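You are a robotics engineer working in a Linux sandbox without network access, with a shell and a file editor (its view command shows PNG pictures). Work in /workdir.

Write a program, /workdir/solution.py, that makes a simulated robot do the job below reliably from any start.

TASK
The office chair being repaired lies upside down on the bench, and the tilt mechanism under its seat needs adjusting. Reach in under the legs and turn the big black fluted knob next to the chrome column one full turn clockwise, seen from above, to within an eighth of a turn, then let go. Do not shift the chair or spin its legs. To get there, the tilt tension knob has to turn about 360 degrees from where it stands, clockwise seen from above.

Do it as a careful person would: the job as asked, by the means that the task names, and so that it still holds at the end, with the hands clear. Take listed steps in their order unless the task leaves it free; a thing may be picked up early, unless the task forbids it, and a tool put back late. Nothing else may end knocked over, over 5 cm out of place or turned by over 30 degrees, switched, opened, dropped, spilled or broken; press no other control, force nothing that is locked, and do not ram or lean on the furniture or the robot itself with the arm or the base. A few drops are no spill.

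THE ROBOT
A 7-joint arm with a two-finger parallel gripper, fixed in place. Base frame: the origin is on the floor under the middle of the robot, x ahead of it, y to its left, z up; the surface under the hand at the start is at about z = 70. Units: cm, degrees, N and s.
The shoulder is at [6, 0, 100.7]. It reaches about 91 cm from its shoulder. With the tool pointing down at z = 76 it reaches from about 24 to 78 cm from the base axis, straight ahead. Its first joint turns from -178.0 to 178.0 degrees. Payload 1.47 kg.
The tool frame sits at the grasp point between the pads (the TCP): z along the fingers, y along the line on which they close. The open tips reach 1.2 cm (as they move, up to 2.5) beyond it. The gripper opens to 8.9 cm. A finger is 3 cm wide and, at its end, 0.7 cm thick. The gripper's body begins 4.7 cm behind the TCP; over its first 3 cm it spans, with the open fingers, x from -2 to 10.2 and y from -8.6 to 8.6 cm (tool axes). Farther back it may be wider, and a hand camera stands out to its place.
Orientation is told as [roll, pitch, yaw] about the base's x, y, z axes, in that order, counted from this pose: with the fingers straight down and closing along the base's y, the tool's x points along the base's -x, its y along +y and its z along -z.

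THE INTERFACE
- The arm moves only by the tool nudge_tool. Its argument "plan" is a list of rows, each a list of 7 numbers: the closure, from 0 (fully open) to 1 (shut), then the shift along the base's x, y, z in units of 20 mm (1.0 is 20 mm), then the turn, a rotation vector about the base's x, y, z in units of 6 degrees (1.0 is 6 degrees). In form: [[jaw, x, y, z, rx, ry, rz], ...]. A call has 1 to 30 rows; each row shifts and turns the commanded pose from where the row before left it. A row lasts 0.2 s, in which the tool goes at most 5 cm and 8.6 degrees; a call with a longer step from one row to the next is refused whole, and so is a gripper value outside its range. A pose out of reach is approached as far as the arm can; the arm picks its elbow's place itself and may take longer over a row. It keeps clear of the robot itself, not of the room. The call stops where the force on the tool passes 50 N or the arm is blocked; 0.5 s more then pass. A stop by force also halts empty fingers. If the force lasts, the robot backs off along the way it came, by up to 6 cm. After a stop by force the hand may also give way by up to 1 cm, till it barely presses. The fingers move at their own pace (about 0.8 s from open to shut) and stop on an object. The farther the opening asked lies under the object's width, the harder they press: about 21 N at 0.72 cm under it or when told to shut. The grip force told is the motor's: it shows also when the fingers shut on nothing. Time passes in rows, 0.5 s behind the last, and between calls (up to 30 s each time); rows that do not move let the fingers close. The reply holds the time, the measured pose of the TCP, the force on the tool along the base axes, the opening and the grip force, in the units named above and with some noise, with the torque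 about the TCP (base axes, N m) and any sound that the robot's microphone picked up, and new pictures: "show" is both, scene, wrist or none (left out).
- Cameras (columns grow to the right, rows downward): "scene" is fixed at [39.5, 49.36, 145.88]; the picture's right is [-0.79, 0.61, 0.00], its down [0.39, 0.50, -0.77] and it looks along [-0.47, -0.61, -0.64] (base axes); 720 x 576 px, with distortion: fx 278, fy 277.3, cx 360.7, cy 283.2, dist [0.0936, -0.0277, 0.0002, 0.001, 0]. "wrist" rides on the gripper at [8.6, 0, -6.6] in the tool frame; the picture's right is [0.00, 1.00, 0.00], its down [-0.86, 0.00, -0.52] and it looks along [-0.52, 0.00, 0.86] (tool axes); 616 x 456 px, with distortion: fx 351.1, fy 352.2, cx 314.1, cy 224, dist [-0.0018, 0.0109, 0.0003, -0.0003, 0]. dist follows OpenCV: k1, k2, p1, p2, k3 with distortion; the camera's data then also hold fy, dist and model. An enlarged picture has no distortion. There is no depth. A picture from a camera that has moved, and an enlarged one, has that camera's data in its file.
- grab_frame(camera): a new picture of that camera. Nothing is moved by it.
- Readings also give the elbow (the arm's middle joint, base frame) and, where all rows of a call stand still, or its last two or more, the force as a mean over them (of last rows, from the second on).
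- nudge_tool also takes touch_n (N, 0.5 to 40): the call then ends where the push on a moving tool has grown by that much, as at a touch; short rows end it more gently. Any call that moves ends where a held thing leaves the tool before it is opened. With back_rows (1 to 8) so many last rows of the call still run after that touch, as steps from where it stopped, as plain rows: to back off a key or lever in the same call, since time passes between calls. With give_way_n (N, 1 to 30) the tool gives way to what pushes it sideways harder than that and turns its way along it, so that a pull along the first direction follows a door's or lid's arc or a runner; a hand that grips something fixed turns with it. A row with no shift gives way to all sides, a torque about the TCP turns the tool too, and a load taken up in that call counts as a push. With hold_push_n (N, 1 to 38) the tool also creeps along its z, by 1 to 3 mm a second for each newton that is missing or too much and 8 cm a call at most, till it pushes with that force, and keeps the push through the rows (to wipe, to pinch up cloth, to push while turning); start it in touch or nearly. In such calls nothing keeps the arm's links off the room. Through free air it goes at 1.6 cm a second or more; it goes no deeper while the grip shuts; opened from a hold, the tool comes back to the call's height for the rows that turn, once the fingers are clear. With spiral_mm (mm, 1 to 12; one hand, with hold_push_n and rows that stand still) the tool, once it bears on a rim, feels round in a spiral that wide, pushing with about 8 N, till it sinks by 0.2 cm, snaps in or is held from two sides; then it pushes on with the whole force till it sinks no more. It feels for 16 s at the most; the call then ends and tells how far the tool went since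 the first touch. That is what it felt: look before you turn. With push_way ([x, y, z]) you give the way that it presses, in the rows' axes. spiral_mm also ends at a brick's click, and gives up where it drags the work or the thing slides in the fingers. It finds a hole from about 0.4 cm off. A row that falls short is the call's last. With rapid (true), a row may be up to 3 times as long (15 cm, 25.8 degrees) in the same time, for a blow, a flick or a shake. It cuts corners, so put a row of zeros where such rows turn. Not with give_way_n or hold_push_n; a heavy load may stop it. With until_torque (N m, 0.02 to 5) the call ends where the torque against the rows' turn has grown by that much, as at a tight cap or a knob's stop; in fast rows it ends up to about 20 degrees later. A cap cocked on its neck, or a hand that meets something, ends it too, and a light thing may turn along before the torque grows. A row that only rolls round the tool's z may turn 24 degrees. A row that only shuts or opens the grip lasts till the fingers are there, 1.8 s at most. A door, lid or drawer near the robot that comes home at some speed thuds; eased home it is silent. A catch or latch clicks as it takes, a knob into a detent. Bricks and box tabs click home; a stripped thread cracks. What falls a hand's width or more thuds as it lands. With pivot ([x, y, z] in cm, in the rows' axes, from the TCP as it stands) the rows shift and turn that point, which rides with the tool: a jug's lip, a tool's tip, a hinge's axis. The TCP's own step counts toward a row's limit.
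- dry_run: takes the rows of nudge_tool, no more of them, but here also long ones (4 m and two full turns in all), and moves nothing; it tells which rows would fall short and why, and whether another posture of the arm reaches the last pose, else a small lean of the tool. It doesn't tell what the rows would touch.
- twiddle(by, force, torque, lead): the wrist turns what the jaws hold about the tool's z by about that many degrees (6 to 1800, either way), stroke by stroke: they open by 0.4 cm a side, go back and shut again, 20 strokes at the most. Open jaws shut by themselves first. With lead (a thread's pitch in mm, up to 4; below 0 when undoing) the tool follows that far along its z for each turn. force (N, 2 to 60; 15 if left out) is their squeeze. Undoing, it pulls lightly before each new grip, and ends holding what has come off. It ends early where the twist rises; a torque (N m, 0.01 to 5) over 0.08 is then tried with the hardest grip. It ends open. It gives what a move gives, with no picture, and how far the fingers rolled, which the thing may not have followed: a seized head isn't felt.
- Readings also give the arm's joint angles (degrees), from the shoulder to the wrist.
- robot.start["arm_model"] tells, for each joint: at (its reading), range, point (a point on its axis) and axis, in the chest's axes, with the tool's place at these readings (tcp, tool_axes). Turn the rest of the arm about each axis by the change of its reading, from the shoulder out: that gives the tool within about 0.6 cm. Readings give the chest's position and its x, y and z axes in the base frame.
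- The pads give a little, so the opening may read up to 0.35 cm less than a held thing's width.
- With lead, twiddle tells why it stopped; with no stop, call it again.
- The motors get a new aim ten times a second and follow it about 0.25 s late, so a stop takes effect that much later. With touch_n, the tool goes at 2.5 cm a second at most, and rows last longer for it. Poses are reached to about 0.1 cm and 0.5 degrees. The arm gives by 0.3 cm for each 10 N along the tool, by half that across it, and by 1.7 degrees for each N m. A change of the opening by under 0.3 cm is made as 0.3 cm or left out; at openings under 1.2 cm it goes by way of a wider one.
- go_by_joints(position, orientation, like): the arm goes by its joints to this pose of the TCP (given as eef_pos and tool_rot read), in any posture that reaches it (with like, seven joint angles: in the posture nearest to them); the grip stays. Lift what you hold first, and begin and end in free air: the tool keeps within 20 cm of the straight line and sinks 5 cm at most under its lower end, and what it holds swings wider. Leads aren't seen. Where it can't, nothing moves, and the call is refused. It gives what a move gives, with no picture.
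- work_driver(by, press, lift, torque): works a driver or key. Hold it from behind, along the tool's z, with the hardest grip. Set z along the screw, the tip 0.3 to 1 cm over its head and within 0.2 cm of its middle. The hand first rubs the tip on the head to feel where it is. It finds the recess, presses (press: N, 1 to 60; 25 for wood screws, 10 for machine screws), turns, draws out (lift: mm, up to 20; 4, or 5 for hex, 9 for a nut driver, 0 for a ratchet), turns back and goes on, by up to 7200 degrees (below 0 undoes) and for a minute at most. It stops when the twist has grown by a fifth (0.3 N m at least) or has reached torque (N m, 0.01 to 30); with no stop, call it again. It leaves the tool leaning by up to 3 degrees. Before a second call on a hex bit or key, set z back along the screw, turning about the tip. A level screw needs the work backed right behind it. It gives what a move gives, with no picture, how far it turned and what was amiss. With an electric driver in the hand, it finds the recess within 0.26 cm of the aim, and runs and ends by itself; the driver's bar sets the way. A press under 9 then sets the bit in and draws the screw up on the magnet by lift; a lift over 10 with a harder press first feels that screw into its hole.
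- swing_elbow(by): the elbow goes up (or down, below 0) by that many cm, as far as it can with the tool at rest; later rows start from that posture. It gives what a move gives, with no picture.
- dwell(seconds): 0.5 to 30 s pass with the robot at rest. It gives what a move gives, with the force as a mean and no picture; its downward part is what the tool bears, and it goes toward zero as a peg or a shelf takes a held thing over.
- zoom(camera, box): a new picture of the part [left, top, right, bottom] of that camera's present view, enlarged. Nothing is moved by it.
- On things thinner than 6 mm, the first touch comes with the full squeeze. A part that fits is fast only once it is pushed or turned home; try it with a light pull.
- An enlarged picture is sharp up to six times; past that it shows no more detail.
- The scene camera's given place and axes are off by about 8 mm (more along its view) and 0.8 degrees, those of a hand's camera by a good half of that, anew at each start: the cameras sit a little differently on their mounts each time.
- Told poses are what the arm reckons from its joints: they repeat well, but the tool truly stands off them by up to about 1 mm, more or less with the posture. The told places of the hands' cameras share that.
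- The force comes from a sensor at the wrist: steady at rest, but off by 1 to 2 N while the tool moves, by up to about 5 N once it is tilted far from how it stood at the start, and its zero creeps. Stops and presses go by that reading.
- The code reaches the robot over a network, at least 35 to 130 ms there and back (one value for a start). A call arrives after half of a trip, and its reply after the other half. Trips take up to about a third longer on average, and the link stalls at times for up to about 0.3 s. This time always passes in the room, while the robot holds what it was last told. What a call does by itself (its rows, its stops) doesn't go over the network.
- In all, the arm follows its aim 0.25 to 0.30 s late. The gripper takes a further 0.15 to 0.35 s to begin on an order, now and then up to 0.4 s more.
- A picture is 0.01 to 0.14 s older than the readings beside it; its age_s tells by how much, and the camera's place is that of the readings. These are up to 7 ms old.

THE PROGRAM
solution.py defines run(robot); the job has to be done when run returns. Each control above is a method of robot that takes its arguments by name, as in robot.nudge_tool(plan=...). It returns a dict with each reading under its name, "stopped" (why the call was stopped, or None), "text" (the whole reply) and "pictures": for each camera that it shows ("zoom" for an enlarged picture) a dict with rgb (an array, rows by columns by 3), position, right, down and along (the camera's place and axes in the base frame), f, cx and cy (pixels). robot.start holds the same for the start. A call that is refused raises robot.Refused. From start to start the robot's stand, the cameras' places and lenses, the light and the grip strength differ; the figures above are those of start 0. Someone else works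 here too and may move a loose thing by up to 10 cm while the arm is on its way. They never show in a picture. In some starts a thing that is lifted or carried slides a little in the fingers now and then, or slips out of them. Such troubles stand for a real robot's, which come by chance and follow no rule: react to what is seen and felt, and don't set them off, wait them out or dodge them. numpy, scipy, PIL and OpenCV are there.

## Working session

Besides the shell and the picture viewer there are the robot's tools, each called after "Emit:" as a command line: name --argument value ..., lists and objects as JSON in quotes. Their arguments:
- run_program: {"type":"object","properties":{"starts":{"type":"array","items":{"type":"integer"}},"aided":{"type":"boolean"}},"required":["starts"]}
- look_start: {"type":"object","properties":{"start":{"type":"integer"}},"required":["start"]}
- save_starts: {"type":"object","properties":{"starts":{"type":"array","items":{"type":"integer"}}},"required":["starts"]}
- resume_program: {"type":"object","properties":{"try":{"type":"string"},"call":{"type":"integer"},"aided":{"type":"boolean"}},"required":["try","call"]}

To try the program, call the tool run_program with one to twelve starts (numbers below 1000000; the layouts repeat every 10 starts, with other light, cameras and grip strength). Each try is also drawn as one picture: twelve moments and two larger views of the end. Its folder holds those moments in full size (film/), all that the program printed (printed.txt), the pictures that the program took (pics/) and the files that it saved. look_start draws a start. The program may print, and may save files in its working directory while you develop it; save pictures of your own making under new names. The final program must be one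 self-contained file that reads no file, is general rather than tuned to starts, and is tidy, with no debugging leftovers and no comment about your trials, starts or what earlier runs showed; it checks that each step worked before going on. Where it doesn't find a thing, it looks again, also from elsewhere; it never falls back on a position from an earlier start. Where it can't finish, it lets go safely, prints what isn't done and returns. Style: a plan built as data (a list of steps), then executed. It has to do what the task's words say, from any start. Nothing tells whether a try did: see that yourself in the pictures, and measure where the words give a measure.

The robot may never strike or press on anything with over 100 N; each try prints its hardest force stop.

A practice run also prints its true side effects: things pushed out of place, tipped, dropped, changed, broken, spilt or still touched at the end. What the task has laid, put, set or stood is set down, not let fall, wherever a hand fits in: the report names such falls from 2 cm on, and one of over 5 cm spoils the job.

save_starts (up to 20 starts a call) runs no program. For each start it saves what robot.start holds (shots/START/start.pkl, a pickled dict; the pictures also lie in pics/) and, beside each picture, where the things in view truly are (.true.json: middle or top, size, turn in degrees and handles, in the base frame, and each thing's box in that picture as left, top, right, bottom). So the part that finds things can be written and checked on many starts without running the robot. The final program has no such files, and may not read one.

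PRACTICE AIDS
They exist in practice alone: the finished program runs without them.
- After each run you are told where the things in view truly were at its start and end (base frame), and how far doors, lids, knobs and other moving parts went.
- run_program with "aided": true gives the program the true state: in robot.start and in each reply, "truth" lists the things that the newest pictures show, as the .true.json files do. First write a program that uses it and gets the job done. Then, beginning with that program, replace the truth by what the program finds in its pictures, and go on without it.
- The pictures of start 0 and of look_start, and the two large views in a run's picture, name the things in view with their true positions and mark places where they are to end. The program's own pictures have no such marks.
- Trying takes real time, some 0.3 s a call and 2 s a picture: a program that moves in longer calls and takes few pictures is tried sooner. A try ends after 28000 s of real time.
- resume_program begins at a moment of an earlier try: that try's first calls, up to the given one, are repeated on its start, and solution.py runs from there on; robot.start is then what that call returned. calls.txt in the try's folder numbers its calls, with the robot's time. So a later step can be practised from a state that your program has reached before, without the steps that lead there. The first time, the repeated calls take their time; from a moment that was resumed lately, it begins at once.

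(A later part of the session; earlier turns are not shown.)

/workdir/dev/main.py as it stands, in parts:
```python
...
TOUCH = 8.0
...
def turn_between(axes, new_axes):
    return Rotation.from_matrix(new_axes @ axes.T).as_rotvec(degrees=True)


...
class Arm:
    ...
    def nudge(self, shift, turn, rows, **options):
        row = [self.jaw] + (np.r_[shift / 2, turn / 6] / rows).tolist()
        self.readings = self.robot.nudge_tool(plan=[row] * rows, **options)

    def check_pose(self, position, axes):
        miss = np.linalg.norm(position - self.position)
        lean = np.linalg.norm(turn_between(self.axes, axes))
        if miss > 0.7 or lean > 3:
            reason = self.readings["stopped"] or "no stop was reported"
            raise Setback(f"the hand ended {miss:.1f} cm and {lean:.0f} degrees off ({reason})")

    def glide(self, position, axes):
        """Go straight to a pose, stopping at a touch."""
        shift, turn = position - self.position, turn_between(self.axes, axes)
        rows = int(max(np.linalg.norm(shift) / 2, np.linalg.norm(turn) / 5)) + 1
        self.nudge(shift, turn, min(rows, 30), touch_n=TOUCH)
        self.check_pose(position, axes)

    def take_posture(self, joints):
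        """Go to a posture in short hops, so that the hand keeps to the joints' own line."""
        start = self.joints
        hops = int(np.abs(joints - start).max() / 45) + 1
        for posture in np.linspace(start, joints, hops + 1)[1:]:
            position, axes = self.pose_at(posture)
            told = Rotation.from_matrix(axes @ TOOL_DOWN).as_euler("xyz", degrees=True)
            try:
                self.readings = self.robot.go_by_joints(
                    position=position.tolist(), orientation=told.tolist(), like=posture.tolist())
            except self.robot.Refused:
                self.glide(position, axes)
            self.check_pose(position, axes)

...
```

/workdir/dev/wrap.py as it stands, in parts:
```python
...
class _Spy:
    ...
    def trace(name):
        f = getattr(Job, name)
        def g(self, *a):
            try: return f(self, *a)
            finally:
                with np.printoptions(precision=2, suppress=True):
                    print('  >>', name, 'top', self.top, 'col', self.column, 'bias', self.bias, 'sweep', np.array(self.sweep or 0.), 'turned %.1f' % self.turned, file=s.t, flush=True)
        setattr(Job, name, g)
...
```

```bash
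cd /workdir; cut -c1-250 runs/006_start2/trace.txt | grep -v ^grab
```

```text
nudge 0.8 [45.89, 5.99, 114.29] [0.0, 0.0, -0.1] F [0.0, -0.1, -0.1] M [0.01, 0.0, 0.0] 8.87 0.1 [88.6, -31.9, -56.0, 99.9, -26.3, 98.3, -147.0] None [(720.0, [83.5, -0.3, 86.4])]
go_by 2.1 [43.99, 14.47, 101.94] [1.4, -1.9, 10.2] F [-0.1, 0.1, 0.2] M [-0.01, -0.02, -0.01] 8.87 0.2 [90.3, -33.0, -56.9, 123.3, -27.8, 75.5, -145.6] None [(720.0, [83.5, -0.3, 86.4])]
go_by 3.4 [35.96, 20.28, 89.99] [6.3, -1.8, 19.5] F [-0.4, -0.3, 0.1] M [0.06, -0.06, 0.0] 8.87 0.0 [87.7, -30.8, -55.0, 146.8, -25.2, 51.1, -147.6] None [(720.0, [83.5, -0.3, 86.4])]
go_by 4.9 [42.29, 21.95, 92.05] [23.8, -7.1, -28.9] F [-0.3, -0.6, -0.3] M [0.1, -0.03, 0.02] 8.87 0.2 [67.5, -23.4, -40.8, 152.8, -18.4, 22.5, -111.0] None [(720.0, [83.5, -0.3, 86.4])]
go_by 6.4 [47.58, 19.84, 94.07] [41.7, 11.1, -70.1] F [-0.5, -0.3, -0.2] M [0.05, -0.03, 0.03] 8.87 0.0 [48.7, -16.4, -28.3, 158.9, -13.2, -6.6, -73.5] None [(720.0, [83.5, -0.3, 86.4])]
go_by 7.9 [50.47, 14.15, 96.29] [45.5, 43.1, -103.6] F [-0.4, -0.2, 0.1] M [0.02, 0.02, 0.01] 8.87 0.1 [27.4, -9.4, -12.9, 165.0, -6.4, -34.9, -36.7] None [(720.0, [83.5, -0.3, 86.4])]
go_by 9.4 [49.66, 6.5, 98.97] [-1.4, 74.9, -172.8] F [-0.4, 0.0, -0.4] M [0.02, -0.03, 0.0] 8.87 0.0 [11.6, -2.2, -3.4, 171.1, -0.4, -63.8, 0.3] None [(720.0, [83.5, -0.3, 86.4])]
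go_by 10.2 [49.74, 6.65, 99.0] [-1.0, 75.0, -172.3] F [-0.4, 0.2, -0.1] M [0.02, 0.01, -0.03] 8.87 0.0 [11.8, -2.0, -3.2, 170.9, -0.1, -63.8, 0.2] None [(720.0, [83.5, -0.3, 86.4])]
go_by 12.4 [49.6, -7.39, 99.01] [-1.0, 75.0, 169.5] F [-0.6, 0.1, 0.2] M [0.03, 0.04, 0.02] 8.87 0.1 [2.4, -2.2, -12.2, 171.0, -0.2, -63.8, -0.2] None [(720.0, [83.5, -0.3, 86.4])]
go_by 14.3 [49.75, 6.41, 99.03] [-1.1, 75.0, -172.8] F [-0.3, 0.2, -0.1] M [0.02, 0.02, -0.02] 8.87 0.0 [11.1, -2.2, -2.7, 171.0, 0.0, -63.8, 0.2] None [(720.0, [83.5, -0.3, 86.4])]
go_by 16.2 [50.2, -0.41, 99.02] [-0.9, 75.0, 178.5] F [-0.6, 0.1, -0.1] M [0.03, 0.0, -0.01] 8.87 0.0 [6.6, -2.2, -6.9, 171.0, 0.4, -63.8, -0.1] None [(720.0, [83.5, -0.3, 86.4])]
  >> locate top [82.9  -0.62 90.52] col [85.1  -8.82 90.52] bias [0. 0. 0.] sweep 0.0 turned 0.0
nudge 21.3 [58.83, -0.39, 94.25] [1.7, 75.0, -179.0] F [-0.1, -0.2, -0.1] M [0.04, 0.01, 0.03] 8.87 0.1 [6.0, 20.6, -6.6, 152.5, 0.0, -68.0, 1.9] None [(720.0, [83.5, -0.3, 86.4])]
  >> locate top [82.9  -0.61 90.51] col [85.1  -8.81 90.51] bias [0. 0. 0.] sweep 0.0 turned 0.0
nudge 26.9 [68.96, -0.53, 91.36] [-0.7, 68.1, 179.1] F [-0.3, 0.0, -0.2] M [0.03, 0.0, 0.0] 8.87 0.1 [4.1, 29.8, -5.9, 131.9, -2.5, -49.7, 4.3] None [(720.0, [83.5, -0.3, 86.4])]
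  >> locate top [82.94 -0.59 90.5 ] col [86.34 -8.99 90.5 ] bias [0. 0. 0.] sweep 0.0 turned 0.0
nudge 31.5 [75.96, -0.5, 89.23] [-0.1, 50.0, 179.6] F [-0.1, 0.0, -0.2] M [0.03, 0.01, 0.01] 8.87 0.2 [0.4, 32.1, -2.2, 112.4, -6.5, -14.7, 6.5] None [(720.0, [83.5, -0.3, 86.4])]
  >> locate top [83.43 -0.58 90.25] col [85.83 -8.78 90.25] bias [0. 0. 0.] sweep 0.0 turned 0.0
nudge 35.9 [82.54, -0.6, 87.95] [0.0, 50.0, 179.6] F [-0.4, -0.1, -0.4] M [0.03, -0.05, 0.02] 8.87 0.1 [-1.1, 43.8, -0.3, 94.0, -6.5, -7.9, 6.0] None [(720.0, [83.5, -0.3, 86.4])]
  >> locate top [83.43 -0.56 90.25] col [85.63 -8.76 90.25] bias [0. 0. 0.] sweep 0.0 turned 0.0
nudge 40.0 [82.81, -0.29, 87.83] [0.1, 49.7, 144.9] F [-0.2, 0.0, -0.3] M [0.01, -0.03, 0.01] 8.87 0.1 [41.2, 61.5, -52.5, 83.4, 14.2, 15.8, 45.4] None [(720.0, [83.5, -0.3, 86.4])]
nudge 42.6 [82.65, -0.64, 87.91] [0.6, 50.2, -174.5] F [-0.2, -0.5, -0.3] M [0.07, -0.04, 0.07] 8.87 0.1 [-10.5, 44.7, 10.3, 93.5, -10.5, -7.5, -0.7] None [(720.0, [83.5, -0.3, 86.4])]
nudge 43.6 [82.59, -0.45, 87.83] [-0.2, 49.8, -175.1] F [-0.2, -0.2, -0.4] M [0.04, -0.03, 0.04] 8.87 0.0 [-11.1, 44.7, 11.1, 93.5, -10.5, -6.9, -0.7] None [(720.0, [83.5, -0.3, 86.4])]
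  >> read_knob top [83.4  -0.4  90.25] col [85.63 -8.76 90.25] bias [ 0.02 -0.07  0.  ] sweep [  5.02 -34.98] turned 0.0
nudge 45.6 [82.58, -0.38, 87.86] [-0.3, 49.8, -175.1] F [0.0, 0.3, -0.4] M [-0.13, -0.24, -0.21] 6.09 28.2 [-11.1, 44.7, 11.2, 93.5, -10.5, -7.0, -0.7] None [(720.0, [83.5, -0.3, 86.4])]
nudge 48.0 [82.72, 0.22, 87.95] [-0.9, 49.6, 144.7] F [-1.8, 1.4, 1.8] M [0.22, -0.02, 0.08] 6.09 27.2 [41.8, 61.2, -52.6, 84.0, 16.0, 15.2, 44.1] None [(759.1, [83.5, -0.3, 86.4])]
nudge 49.4 [82.79, 0.12, 87.8] [-0.4, 49.9, 144.9] F [-0.3, 0.0, -0.1] M [0.02, -0.02, 0.02] 8.84 0.1 [41.9, 61.8, -53.0, 83.7, 15.9, 15.3, 44.4] None [(759.1, [83.5, -0.3, 86.4])]
nudge 52.4 [82.59, -0.26, 87.77] [-0.4, 50.0, -175.3] F [-0.1, -0.3, -0.1] M [0.05, 0.02, 0.03] 8.84 0.0 [-10.6, 44.8, 11.0, 93.7, -8.6, -7.3, -2.1] None [(759.1, [83.5, -0.3, 86.4])]
  >> read_knob top [83.4  -0.4  90.25] col [85.63 -8.76 90.25] bias [ 0.02 -0.07  0.  ] sweep [  5.02 -34.98] turned 40.8
nudge 54.6 [82.64, -0.36, 87.87] [-0.3, 49.9, -175.4] F [1.6, -1.1, -0.1] M [0.32, 0.06, 0.12] 6.21 27.6 [-10.4, 44.7, 10.8, 93.5, -8.6, -7.0, -2.0] None [(759.0, [83.5, -0.3, 86.4])]
nudge 57.0 [82.79, 0.21, 87.98] [-0.5, 50.0, 144.8] F [-1.4, -0.5, 1.1] M [0.09, -0.25, 0.16] 6.21 28.5 [42.3, 62.0, -53.4, 83.7, 17.0, 15.4, 43.7] None [(798.6, [83.5, -0.3, 86.4])]
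nudge 59.2 [82.77, 0.05, 87.83] [0.2, 50.0, 145.4] F [-0.1, 0.1, -0.2] M [0.01, -0.01, 0.0] 8.87 0.2 [42.3, 62.3, -53.6, 83.6, 16.8, 15.7, 43.7] None [(798.7, [83.5, -0.3, 86.4])]
nudge 62.3 [82.7, -0.48, 87.92] [-0.3, 50.2, -175.5] F [-0.4, -0.1, 0.0] M [0.03, -0.01, 0.02] 8.87 0.0 [-10.3, 44.8, 10.8, 93.5, -7.1, -7.5, -3.4] None [(798.7, [83.5, -0.3, 86.4])]
  >> read_knob top [83.4  -0.4  90.25] col [85.63 -8.76 90.25] bias [ 0.02 -0.07  0.  ] sweep [  5.02 -34.98] turned 78.7
nudge 64.5 [82.69, -0.36, 87.92] [-0.4, 50.0, -175.2] F [-1.4, 3.3, 0.7] M [-0.08, 0.06, 0.08] 6.12 28.0 [-10.6, 44.8, 11.2, 93.4, -7.2, -7.1, -3.6] None [(798.8, [83.5, -0.3, 86.4])]
nudge 66.9 [82.86, 0.18, 88.01] [-0.7, 50.0, 144.6] F [-3.2, 4.0, 0.3] M [0.19, -0.13, 0.2] 6.12 27.6 [42.6, 62.5, -54.0, 83.5, 18.7, 15.6, 42.6] None [(838.8, [83.5, -0.3, 86.4])]
nudge 69.5 [82.75, 0.24, 88.0] [-0.7, 50.0, 144.6] F [-0.1, 0.0, 0.0] M [0.03, 0.01, 0.0] 8.87 0.1 [42.8, 62.5, -54.1, 83.7, 18.6, 15.6, 42.9] None [(838.9, [83.5, -0.3, 86.4])]
nudge 72.5 [82.73, -0.59, 87.64] [0.6, 50.0, -175.1] F [-0.2, -0.2, -0.1] M [0.03, 0.0, 0.02] 8.87 0.0 [-9.0, 45.0, 9.4, 93.3, -5.0, -7.5, -4.8] None [(838.9, [83.5, -0.3, 86.4])]
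  >> read_knob top [83.4  -0.4  90.25] col [85.63 -8.76 90.25] bias [ 0.02 -0.07  0.  ] sweep [  5.02 -34.98] turned 118.7
nudge 74.6 [82.68, -0.36, 87.67] [0.3, 50.1, -174.9] F [0.7, 2.5, 0.2] M [0.15, 0.17, 0.26] 6.03 27.6 [-9.5, 44.9, 10.2, 93.5, -5.3, -7.6, -5.0] None [(838.7, [83.5, -0.3, 86.4])]
nudge 77.0 [82.85, 0.17, 87.77] [-0.4, 49.6, 144.7] F [-3.4, 3.9, 1.2] M [0.26, 0.02, 0.22] 6.03 27.3 [42.6, 63.0, -54.3, 83.0, 20.2, 16.3, 41.6] None [(877.5, [83.5, -0.3, 86.4])]
nudge 80.1 [82.87, 0.06, 87.89] [0.3, 50.1, 145.3] F [-0.1, 0.2, 0.1] M [0.01, 0.02, -0.01] 8.87 0.1 [43.0, 63.4, -54.9, 83.0, 19.8, 16.3, 42.0] None [(877.5, [83.5, -0.3, 86.4])]
nudge 83.1 [82.63, -0.66, 87.65] [0.6, 49.9, -174.9] F [-0.3, -0.1, -0.1] M [0.03, -0.01, 0.03] 8.87 0.1 [-9.2, 44.7, 9.9, 93.7, -3.2, -7.4, -6.7] None [(877.5, [83.5, -0.3, 86.4])]
  >> read_knob top [83.4  -0.4  90.25] col [85.63 -8.76 90.25] bias [ 0.02 -0.07  0.  ] sweep [  5.02 -34.98] turned 159.0
nudge 85.1 [82.6, -0.37, 87.72] [0.4, 49.9, -175.0] F [-1.6, 2.9, 0.3] M [0.14, 0.14, 0.27] 6.21 27.9 [-9.1, 44.6, 10.0, 93.8, -3.2, -7.4, -6.6] None [(878.0, [83.5, -0.3, 86.4])]
nudge 87.5 [82.76, 0.21, 87.8] [-0.5, 49.6, 144.8] F [-5.1, 4.5, 0.1] M [0.37, 0.06, 0.17] 6.21 27.8 [43.1, 63.3, -54.7, 83.3, 21.8, 16.3, 40.4] None [(917.3, [83.5, -0.3, 86.4])]
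nudge 90.3 [82.78, 0.17, 87.85] [0.2, 49.6, 144.9] F [-0.1, 0.5, -0.3] M [-0.05, -0.04, -0.03] 8.84 0.1 [43.4, 63.7, -55.4, 82.8, 21.5, 17.2, 41.2] None [(917.4, [83.5, -0.3, 86.4])]
nudge 92.9 [82.67, -0.91, 87.74] [0.2, 50.0, -174.9] F [0.2, -0.4, 0.0] M [0.04, 0.07, 0.04] 8.84 0.1 [-10.6, 44.9, 11.5, 93.5, -2.5, -7.3, -8.5] None [(917.4, [83.5, -0.3, 86.4])]
  >> read_knob top [83.4  -0.4  90.25] col [85.63 -8.76 90.25] bias [ 0.02 -0.07  0.  ] sweep [  5.02 -34.98] turned 197.4
nudge 95.3 [82.6, -0.38, 87.82] [-0.2, 50.1, -174.8] F [-3.4, 4.1, 2.0] M [0.06, 0.05, 0.27] 6.12 27.5 [-10.5, 44.8, 11.8, 93.8, -2.5, -7.5, -8.5] None [(918.9, [83.5, -0.3, 86.4])]
nudge 97.7 [82.78, 0.19, 87.95] [-0.6, 50.0, 145.3] F [-5.3, 5.1, 2.3] M [0.29, -0.18, 0.21] 6.12 27.9 [43.5, 63.5, -55.1, 83.7, 23.3, 15.4, 38.9] None [(958.6, [83.5, -0.3, 86.4])]
nudge 99.5 [82.78, 0.2, 87.95] [-0.6, 50.0, 145.3] F [-0.4, 0.0, 0.2] M [0.03, 0.0, 0.02] 8.87 0.1 [43.5, 63.5, -55.2, 83.8, 23.3, 15.4, 39.0] None [(958.7, [83.5, -0.3, 86.4])]
nudge 101.8 [82.67, -1.1, 87.59] [1.3, 50.3, -174.9] F [-0.3, -0.1, 0.1] M [0.02, 0.02, 0.01] 8.87 0.0 [-8.4, 44.8, 9.1, 93.7, -0.2, -8.1, -9.2] None [(958.7, [83.5, -0.3, 86.4])]
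  >> read_knob top [83.4  -0.4  90.25] col [85.63 -8.76 90.25] bias [ 0.02 -0.07  0.  ] sweep [  5.02 -34.98] turned 238.3
nudge 103.8 [82.66, -0.36, 87.72] [0.7, 50.4, -174.7] F [-2.3, 5.2, 0.8] M [-0.19, -0.17, -0.13] 6.09 28.1 [-8.6, 44.7, 10.0, 93.8, -0.4, -8.2, -9.3] None [(958.8, [83.5, -0.3, 86.4])]
nudge 106.2 [82.85, 0.18, 87.83] [-0.5, 49.9, 144.7] F [-5.7, 6.0, 2.9] M [0.55, 0.04, 0.21] 6.0 26.1 [43.8, 64.7, -56.2, 82.8, 25.1, 16.8, 38.7] None [(996.2, [83.5, -0.3, 86.4])]
nudge 108.1 [82.84, 0.18, 87.82] [-0.5, 49.9, 144.7] F [0.2, -0.1, 0.1] M [0.04, 0.05, 0.0] 8.87 0.1 [43.9, 64.6, -56.2, 82.8, 25.0, 16.7, 38.7] None [(996.2, [83.5, -0.3, 86.4])]
nudge 110.4 [82.65, -1.27, 87.65] [1.6, 50.4, -174.7] F [-0.1, -0.3, 0.2] M [0.04, 0.05, 0.05] 8.87 0.1 [-8.3, 44.7, 9.0, 93.9, 1.3, -8.5, -10.7] None [(996.2, [83.5, -0.3, 86.4])]
  >> read_knob top [83.4  -0.4  90.25] col [85.63 -8.76 90.25] bias [ 0.02 -0.07  0.  ] sweep [  5.02 -34.98] turned 238.3
nudge 111.2 [82.65, -1.22, 87.63] [1.5, 50.4, -174.8] F [0.0, -0.2, 0.0] M [0.04, 0.03, 0.04] 8.87 0.0 [-8.3, 44.7, 9.1, 93.9, 1.3, -8.4, -10.7] None [(996.2, [83.5, -0.3, 86.4])]
nudge 112.1 [82.53, -0.72, 87.94] [-0.6, 49.8, 179.5] F [0.1, -0.3, 0.0] M [0.06, 0.03, 0.05] 8.87 0.0 [-1.6, 43.8, 2.2, 94.0, 5.5, -7.6, -6.3] None [(996.2, [83.5, -0.3, 86.4])]
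nudge 115.4 [76.06, -0.39, 89.23] [-0.4, 50.0, 179.4] F [-0.4, 0.0, 0.3] M [0.03, 0.02, 0.02] 8.87 0.1 [-1.8, 32.3, 2.8, 112.2, 5.8, -14.6, -6.0] None [(996.2, [83.5, -0.3, 86.4])]
nudge 118.9 [68.89, -0.52, 91.33] [-0.1, 68.0, 179.4] F [-0.1, -0.3, -0.1] M [0.04, 0.03, 0.05] 8.87 0.1 [-5.1, 29.7, 5.6, 132.1, 1.8, -49.7, -3.6] None [(996.2, [83.5, -0.3, 86.4])]
nudge 123.8 [58.8, -0.43, 94.28] [1.9, 75.3, -178.9] F [-0.3, -0.2, -0.1] M [0.04, 0.04, 0.02] 8.87 0.1 [-5.3, 20.7, 5.7, 152.6, 1.4, -68.5, -2.8] None [(996.2, [83.5, -0.3, 86.4])]
nudge 128.4 [50.21, -0.46, 99.04] [-0.7, 74.8, 178.6] F [-0.1, 0.0, -0.1] M [0.02, 0.04, -0.01] 8.87 0.1 [-6.1, -2.5, 5.6, 171.0, 0.1, -63.4, 0.4] None [(996.2, [83.5, -0.3, 86.4])]
go_by 129.3 [50.15, -0.55, 99.07] [-0.6, 74.8, 178.6] F [-0.2, 0.0, -0.1] M [0.03, 0.02, 0.01] 8.87 0.0 [-6.2, -2.6, 5.4, 171.1, -0.2, -63.3, 0.5] None [(996.2, [83.5, -0.3, 86.4])]
go_by 131.2 [49.57, -7.35, 98.84] [0.0, 75.0, 170.6] F [-0.7, 0.1, -0.7] M [0.02, -0.07, -0.01] 8.87 0.1 [-10.6, -1.6, 0.7, 170.9, -0.5, -64.4, 0.1] None [(996.2, [83.5, -0.3, 86.4])]
go_by 133.2 [49.72, 6.47, 98.98] [0.0, 75.1, -171.4] F [-0.4, -0.1, 0.1] M [0.02, 0.06, 0.01] 8.87 0.0 [-1.4, -1.8, 9.5, 170.9, -0.6, -64.2, 0.4] None [(996.2, [83.5, -0.3, 86.4])]
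go_by 135.1 [50.16, -0.29, 98.99] [0.2, 75.1, 179.8] F [-0.3, -0.1, 0.0] M [0.03, 0.04, 0.01] 8.87 0.1 [-5.5, -1.8, 5.2, 171.0, 0.0, -64.2, 0.1] None [(996.2, [83.5, -0.3, 86.4])]
  >> locate top [82.83 -0.64 90.56] col [84.63 -8.64 90.56] bias [ 0.02 -0.07  0.  ] sweep [  5.02 -34.98] turned 238.3
nudge 141.0 [58.83, -0.5, 94.32] [0.2, 75.1, 179.7] F [-0.4, -0.2, 0.1] M [0.04, 0.04, 0.03] 8.87 0.0 [-0.5, 20.3, -0.1, 152.6, -0.2, -68.0, 0.0] None [(996.2, [83.5, -0.3, 86.4])]
  >> locate top [82.82 -0.61 90.55] col [86.22 -9.01 90.55] bias [ 0.02 -0.07  0.  ] sweep [  5.02 -34.98] turned 238.3
nudge 146.5 [68.81, -0.47, 91.44] [-0.2, 68.0, 179.4] F [-0.5, 0.1, -0.3] M [0.02, -0.03, -0.02] 8.87 0.1 [-0.4, 29.3, 0.0, 132.3, -0.1, -49.6, 0.1] None [(996.2, [83.5, -0.3, 86.4])]
  >> locate top [82.91 -0.59 90.52] col [86.31 -8.99 90.52] bias [ 0.02 -0.07  0.  ] sweep [  5.02 -34.98] turned 238.3
nudge 151.0 [75.94, -0.6, 89.29] [0.4, 50.0, 179.8] F [-0.3, -0.2, 0.1] M [0.05, 0.0, 0.03] 8.87 0.0 [0.0, 32.0, -0.5, 112.5, 0.1, -14.6, 0.0] None [(996.2, [83.5, -0.3, 86.4])]
  >> locate top [83.39 -0.58 90.28] col [86.19 -8.98 90.28] bias [ 0.02 -0.07  0.  ] sweep [  5.02 -34.98] turned 238.3
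nudge 155.5 [82.6, -0.6, 87.94] [-0.1, 49.7, 179.5] F [-0.5, -0.1, -0.1] M [0.04, -0.02, 0.02] 8.87 0.1 [-0.5, 43.8, 0.0, 93.9, 0.0, -7.4, 0.1] None [(996.2, [83.5, -0.3, 86.4])]
  >> locate top [83.43 -0.57 90.26] col [85.63 -8.77 90.26] bias [ 0.02 -0.07  0.  ] sweep [  5.02 -34.98] turned 238.3
nudge 159.5 [82.74, -0.07, 87.8] [-0.3, 50.0, 144.7] F [-0.1, 0.2, 0.0] M [0.01, 0.01, -0.02] 8.87 0.0 [43.0, 63.1, -54.7, 83.6, 20.4, 15.8, 41.7] None [(996.2, [83.5, -0.3, 86.4])]
nudge 162.8 [82.67, -0.54, 87.87] [0.4, 50.0, -174.9] F [-0.3, -0.3, -0.1] M [0.04, -0.01, 0.03] 8.87 0.1 [-9.5, 44.6, 10.3, 93.6, -3.7, -7.3, -6.5] None [(996.2, [83.5, -0.3, 86.4])]
nudge 164.4 [82.78, -0.55, 87.95] [-0.2, 50.3, -175.3] F [-0.2, -0.1, -0.1] M [0.03, 0.01, 0.02] 8.87 0.0 [-10.2, 44.8, 11.1, 93.5, -3.8, -7.5, -6.6] None [(996.2, [83.5, -0.3, 86.4])]
  >> read_knob top [83.47 -0.43 90.26] col [85.63 -8.77 90.26] bias [-0.05 -0.09  0.  ] sweep [  5.02 -34.98] turned 277.0
nudge 166.4 [82.68, -0.37, 87.98] [-0.7, 50.1, -175.0] F [0.1, 3.0, 1.7] M [0.14, 0.02, 0.23] 6.15 28.6 [-11.6, 44.9, 12.8, 93.5, -4.4, -7.1, -7.2] None [(996.0, [83.5, -0.3, 86.4])]
nudge 168.9 [82.84, 0.15, 88.1] [-1.0, 49.9, 144.9] F [-4.2, 4.3, 1.2] M [0.29, -0.05, 0.25] 6.15 27.8 [42.8, 62.6, -54.2, 83.7, 21.2, 15.3, 40.3] None [(1035.7, [83.5, -0.3, 86.4])]
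nudge 171.1 [82.84, 0.15, 88.1] [-1.0, 49.9, 144.9] F [-0.5, 0.2, 0.5] M [0.04, 0.03, 0.01] 8.84 0.1 [42.8, 62.6, -54.3, 83.7, 21.1, 15.3, 40.4] None [(1035.7, [83.5, -0.3, 86.4])]
nudge 174.1 [82.75, -0.73, 87.65] [0.6, 50.4, -175.0] F [-0.5, -0.2, -0.2] M [0.03, -0.03, 0.03] 8.84 0.2 [-9.2, 45.0, 9.9, 93.5, -2.7, -8.1, -7.3] None [(1035.7, [83.5, -0.3, 86.4])]
  >> read_knob top [83.47 -0.43 90.26] col [85.63 -8.77 90.26] bias [-0.05 -0.09  0.  ] sweep [  5.02 -34.98] turned 315.1
nudge 176.3 [82.76, -0.35, 87.67] [0.5, 50.4, -175.1] F [-0.7, 4.0, 1.0] M [-0.15, 0.12, -0.16] 6.15 27.8 [-8.6, 45.0, 9.6, 93.5, -2.4, -8.1, -7.0] None [(1036.2, [83.5, -0.3, 86.4])]
nudge 178.7 [82.91, 0.12, 87.79] [-0.1, 50.3, 144.7] F [-2.0, 4.3, 1.5] M [0.24, 0.01, 0.21] 6.15 27.6 [43.7, 64.6, -56.1, 82.8, 22.9, 16.4, 40.7] None [(1076.0, [83.5, -0.3, 86.4])]
nudge 180.5 [82.9, 0.12, 87.8] [-0.1, 50.4, 144.7] F [-0.1, 0.1, 0.1] M [0.03, 0.03, 0.0] 8.87 0.1 [43.7, 64.6, -56.1, 82.8, 22.7, 16.5, 40.9] None [(1076.1, [83.5, -0.3, 86.4])]
nudge 183.1 [82.78, -0.85, 87.73] [0.5, 49.8, -175.0] F [-0.4, -0.6, -0.2] M [0.08, -0.02, 0.07] 8.87 0.2 [-9.5, 44.9, 10.6, 93.2, -0.4, -6.9, -9.8] None [(1076.1, [83.5, -0.3, 86.4])]
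  >> read_knob top [83.47 -0.43 90.26] col [85.63 -8.77 90.26] bias [-0.05 -0.09  0.  ] sweep [  5.02 -34.98] turned 356.3
nudge 184.8 [82.78, -0.86, 87.7] [0.4, 49.8, -175.0] F [-0.7, 0.0, -0.1] M [0.03, -0.04, 0.01] 8.87 0.1 [-9.6, 44.9, 10.7, 93.2, -0.4, -6.9, -9.8] None [(1076.1, [83.5, -0.3, 86.4])]
nudge 185.9 [82.62, -0.65, 88.02] [0.1, 49.9, 179.9] F [-0.2, -0.1, 0.2] M [0.03, 0.03, 0.02] 8.87 0.0 [-0.6, 43.8, 0.9, 93.9, 4.2, -7.6, -4.6] None [(1076.1, [83.5, -0.3, 86.4])]
nudge 189.2 [75.95, -0.6, 89.27] [0.4, 49.7, 179.9] F [-0.3, -0.1, 0.2] M [0.03, 0.03, 0.01] 8.87 0.0 [-0.7, 32.0, 1.1, 112.4, 4.4, -14.1, -4.5] None [(1076.1, [83.5, -0.3, 86.4])]
nudge 192.8 [68.69, -0.45, 91.42] [0.1, 68.2, 179.4] F [-0.1, -0.1, 0.1] M [0.04, 0.05, 0.03] 8.87 0.2 [-3.1, 29.4, 3.5, 132.5, 1.6, -50.1, -2.4] None [(1076.1, [83.5, -0.3, 86.4])]
nudge 197.5 [58.94, -0.51, 94.28] [-0.6, 74.7, 178.9] F [-0.2, 0.0, 0.2] M [0.03, 0.06, 0.0] 8.87 0.1 [-3.9, 20.1, 3.5, 152.5, 0.2, -67.2, -1.1] None [(1076.1, [83.5, -0.3, 86.4])]
nudge 202.1 [50.14, -0.28, 99.0] [0.5, 75.0, 180.0] F [-0.3, 0.1, 0.3] M [0.03, 0.07, 0.01] 8.87 0.1 [-3.9, -2.1, 3.7, 171.1, 0.4, -64.0, -0.1] None [(1076.1, [83.5, -0.3, 86.4])]
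```

View /workdir/runs/006_start2/film.png

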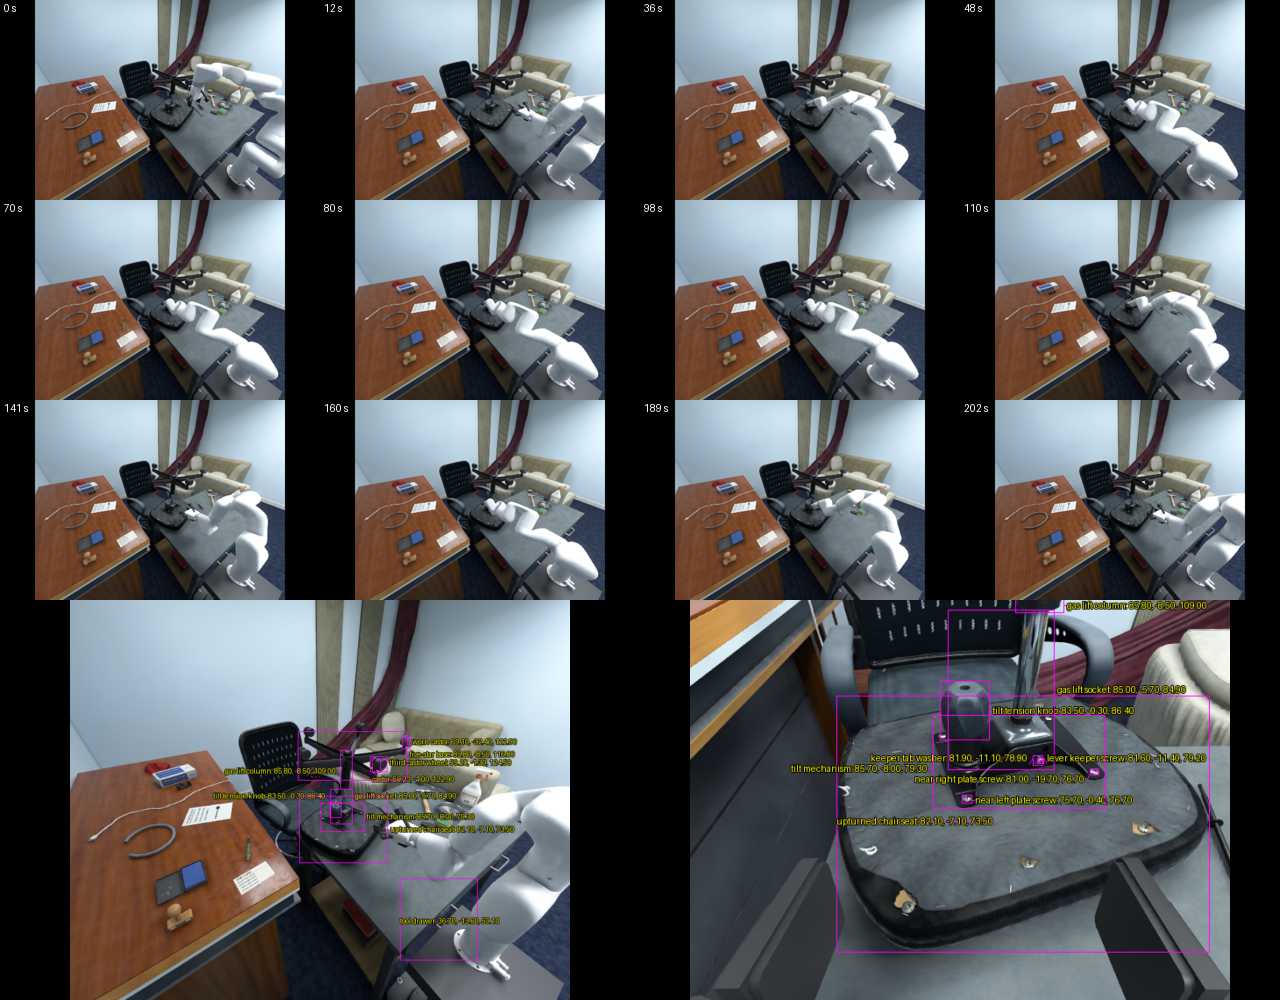

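```bash
cd /workdir; python3 - <<'E'
s=open('dev/main.py').read()
old=s[s.index('    def glide(self'):s.index('    def take_posture')]
new='''    def glide(self, position, axes):
        """Go straight to a pose, stopping at a touch, and make up what the move missed."""
        for _ in range(2):
            shift, turn = position - self.position, turn_between(self.axes, axes)
            rows = int(max(np.linalg.norm(shift) / 2, np.linalg.norm(turn) / 5)) + 1
            self.nudge(shift, turn, min(rows, 30), touch_n=TOUCH)
            if self.readings["stopped"] or np.linalg.norm(position - self.position) < 0.25:
                break
        self.check_pose(position, axes)

'''
s=s.replace(old,new)
open('dev/main.py','w').write(s)
E
cat dev/main.py dev/wrap.py > solution.py
cat > dev/sum.py <<'E'
import sys,pickle,glob,re,numpy as np
np.set_printoptions(precision=2,suppress=True,linewidth=200)
for d in sorted(glob.glob(f'/workdir/runs/{sys.argv[1]}_*'),key=lambda s:int(s.split('start')[-1])):
    L=pickle.load(open(d+'/log.pkl','rb'));T=open(d+'/trace.txt').read().splitlines()
    R=[r for t,r in L if 'eef_pos' in r]
    F=max(np.linalg.norm(r['wrist_force']) for r in R)
    st=[r['stopped'] for r in R if r['stopped']]
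    op=[r['opening'] for r in R if r['opening']<8]
    K=[x for t,r in L for x in r.get('truth',[]) if 'knob' in x['name']]
    last=[l for l in T if 'read_knob' in l]
    print(d.split('/')[-1],'t',R[-1]['time'],'Fmax %.1f'%F,'grips',len(op)//2,(min(op),max(op)) if op else None,'refused',sum('REFUSED' in l for l in T),st,K and K[-1]['now'])
    print('   ',last[-1][15:] if last else None)
    print('   ',[l for l in open(d+'/printed.txt').read().splitlines() if not l.startswith('Done')])
E
python3 dev/sum.py 006
```

```text
006_start0 t 157.9 Fmax 6.1 grips 10 (6.0, 6.2) refused 0 [] 1079.9
    top [ 58.92 -66.38  89.4 ] col [ 54.91 -73.86  89.4 ] bias [ 0.23 -0.05  0.  ] sweep [-39.58 -79.58] turned 359.9
    []
006_start1 t 133.4 Fmax 3.9 grips 9 (6.02, 6.21) refused 0 [] 1074.1
    top [83.63  4.77 90.31] col [85.51 -4.28 90.31] bias [-0.57 -0.44  0.  ] sweep [  5.95 -34.05] turned 354.9
    []
006_start2 t 202.1 Fmax 8.8 grips 9 (6.0, 6.21) refused 0 [] 1076.1
    top [83.47 -0.43 90.26] col [85.63 -8.77 90.26] bias [-0.05 -0.09  0.  ] sweep [  5.02 -34.98] turned 356.3
    ['Could not turn the knob: the hand ended 0.8 cm and 1 degrees off (no stop was reported).']
```

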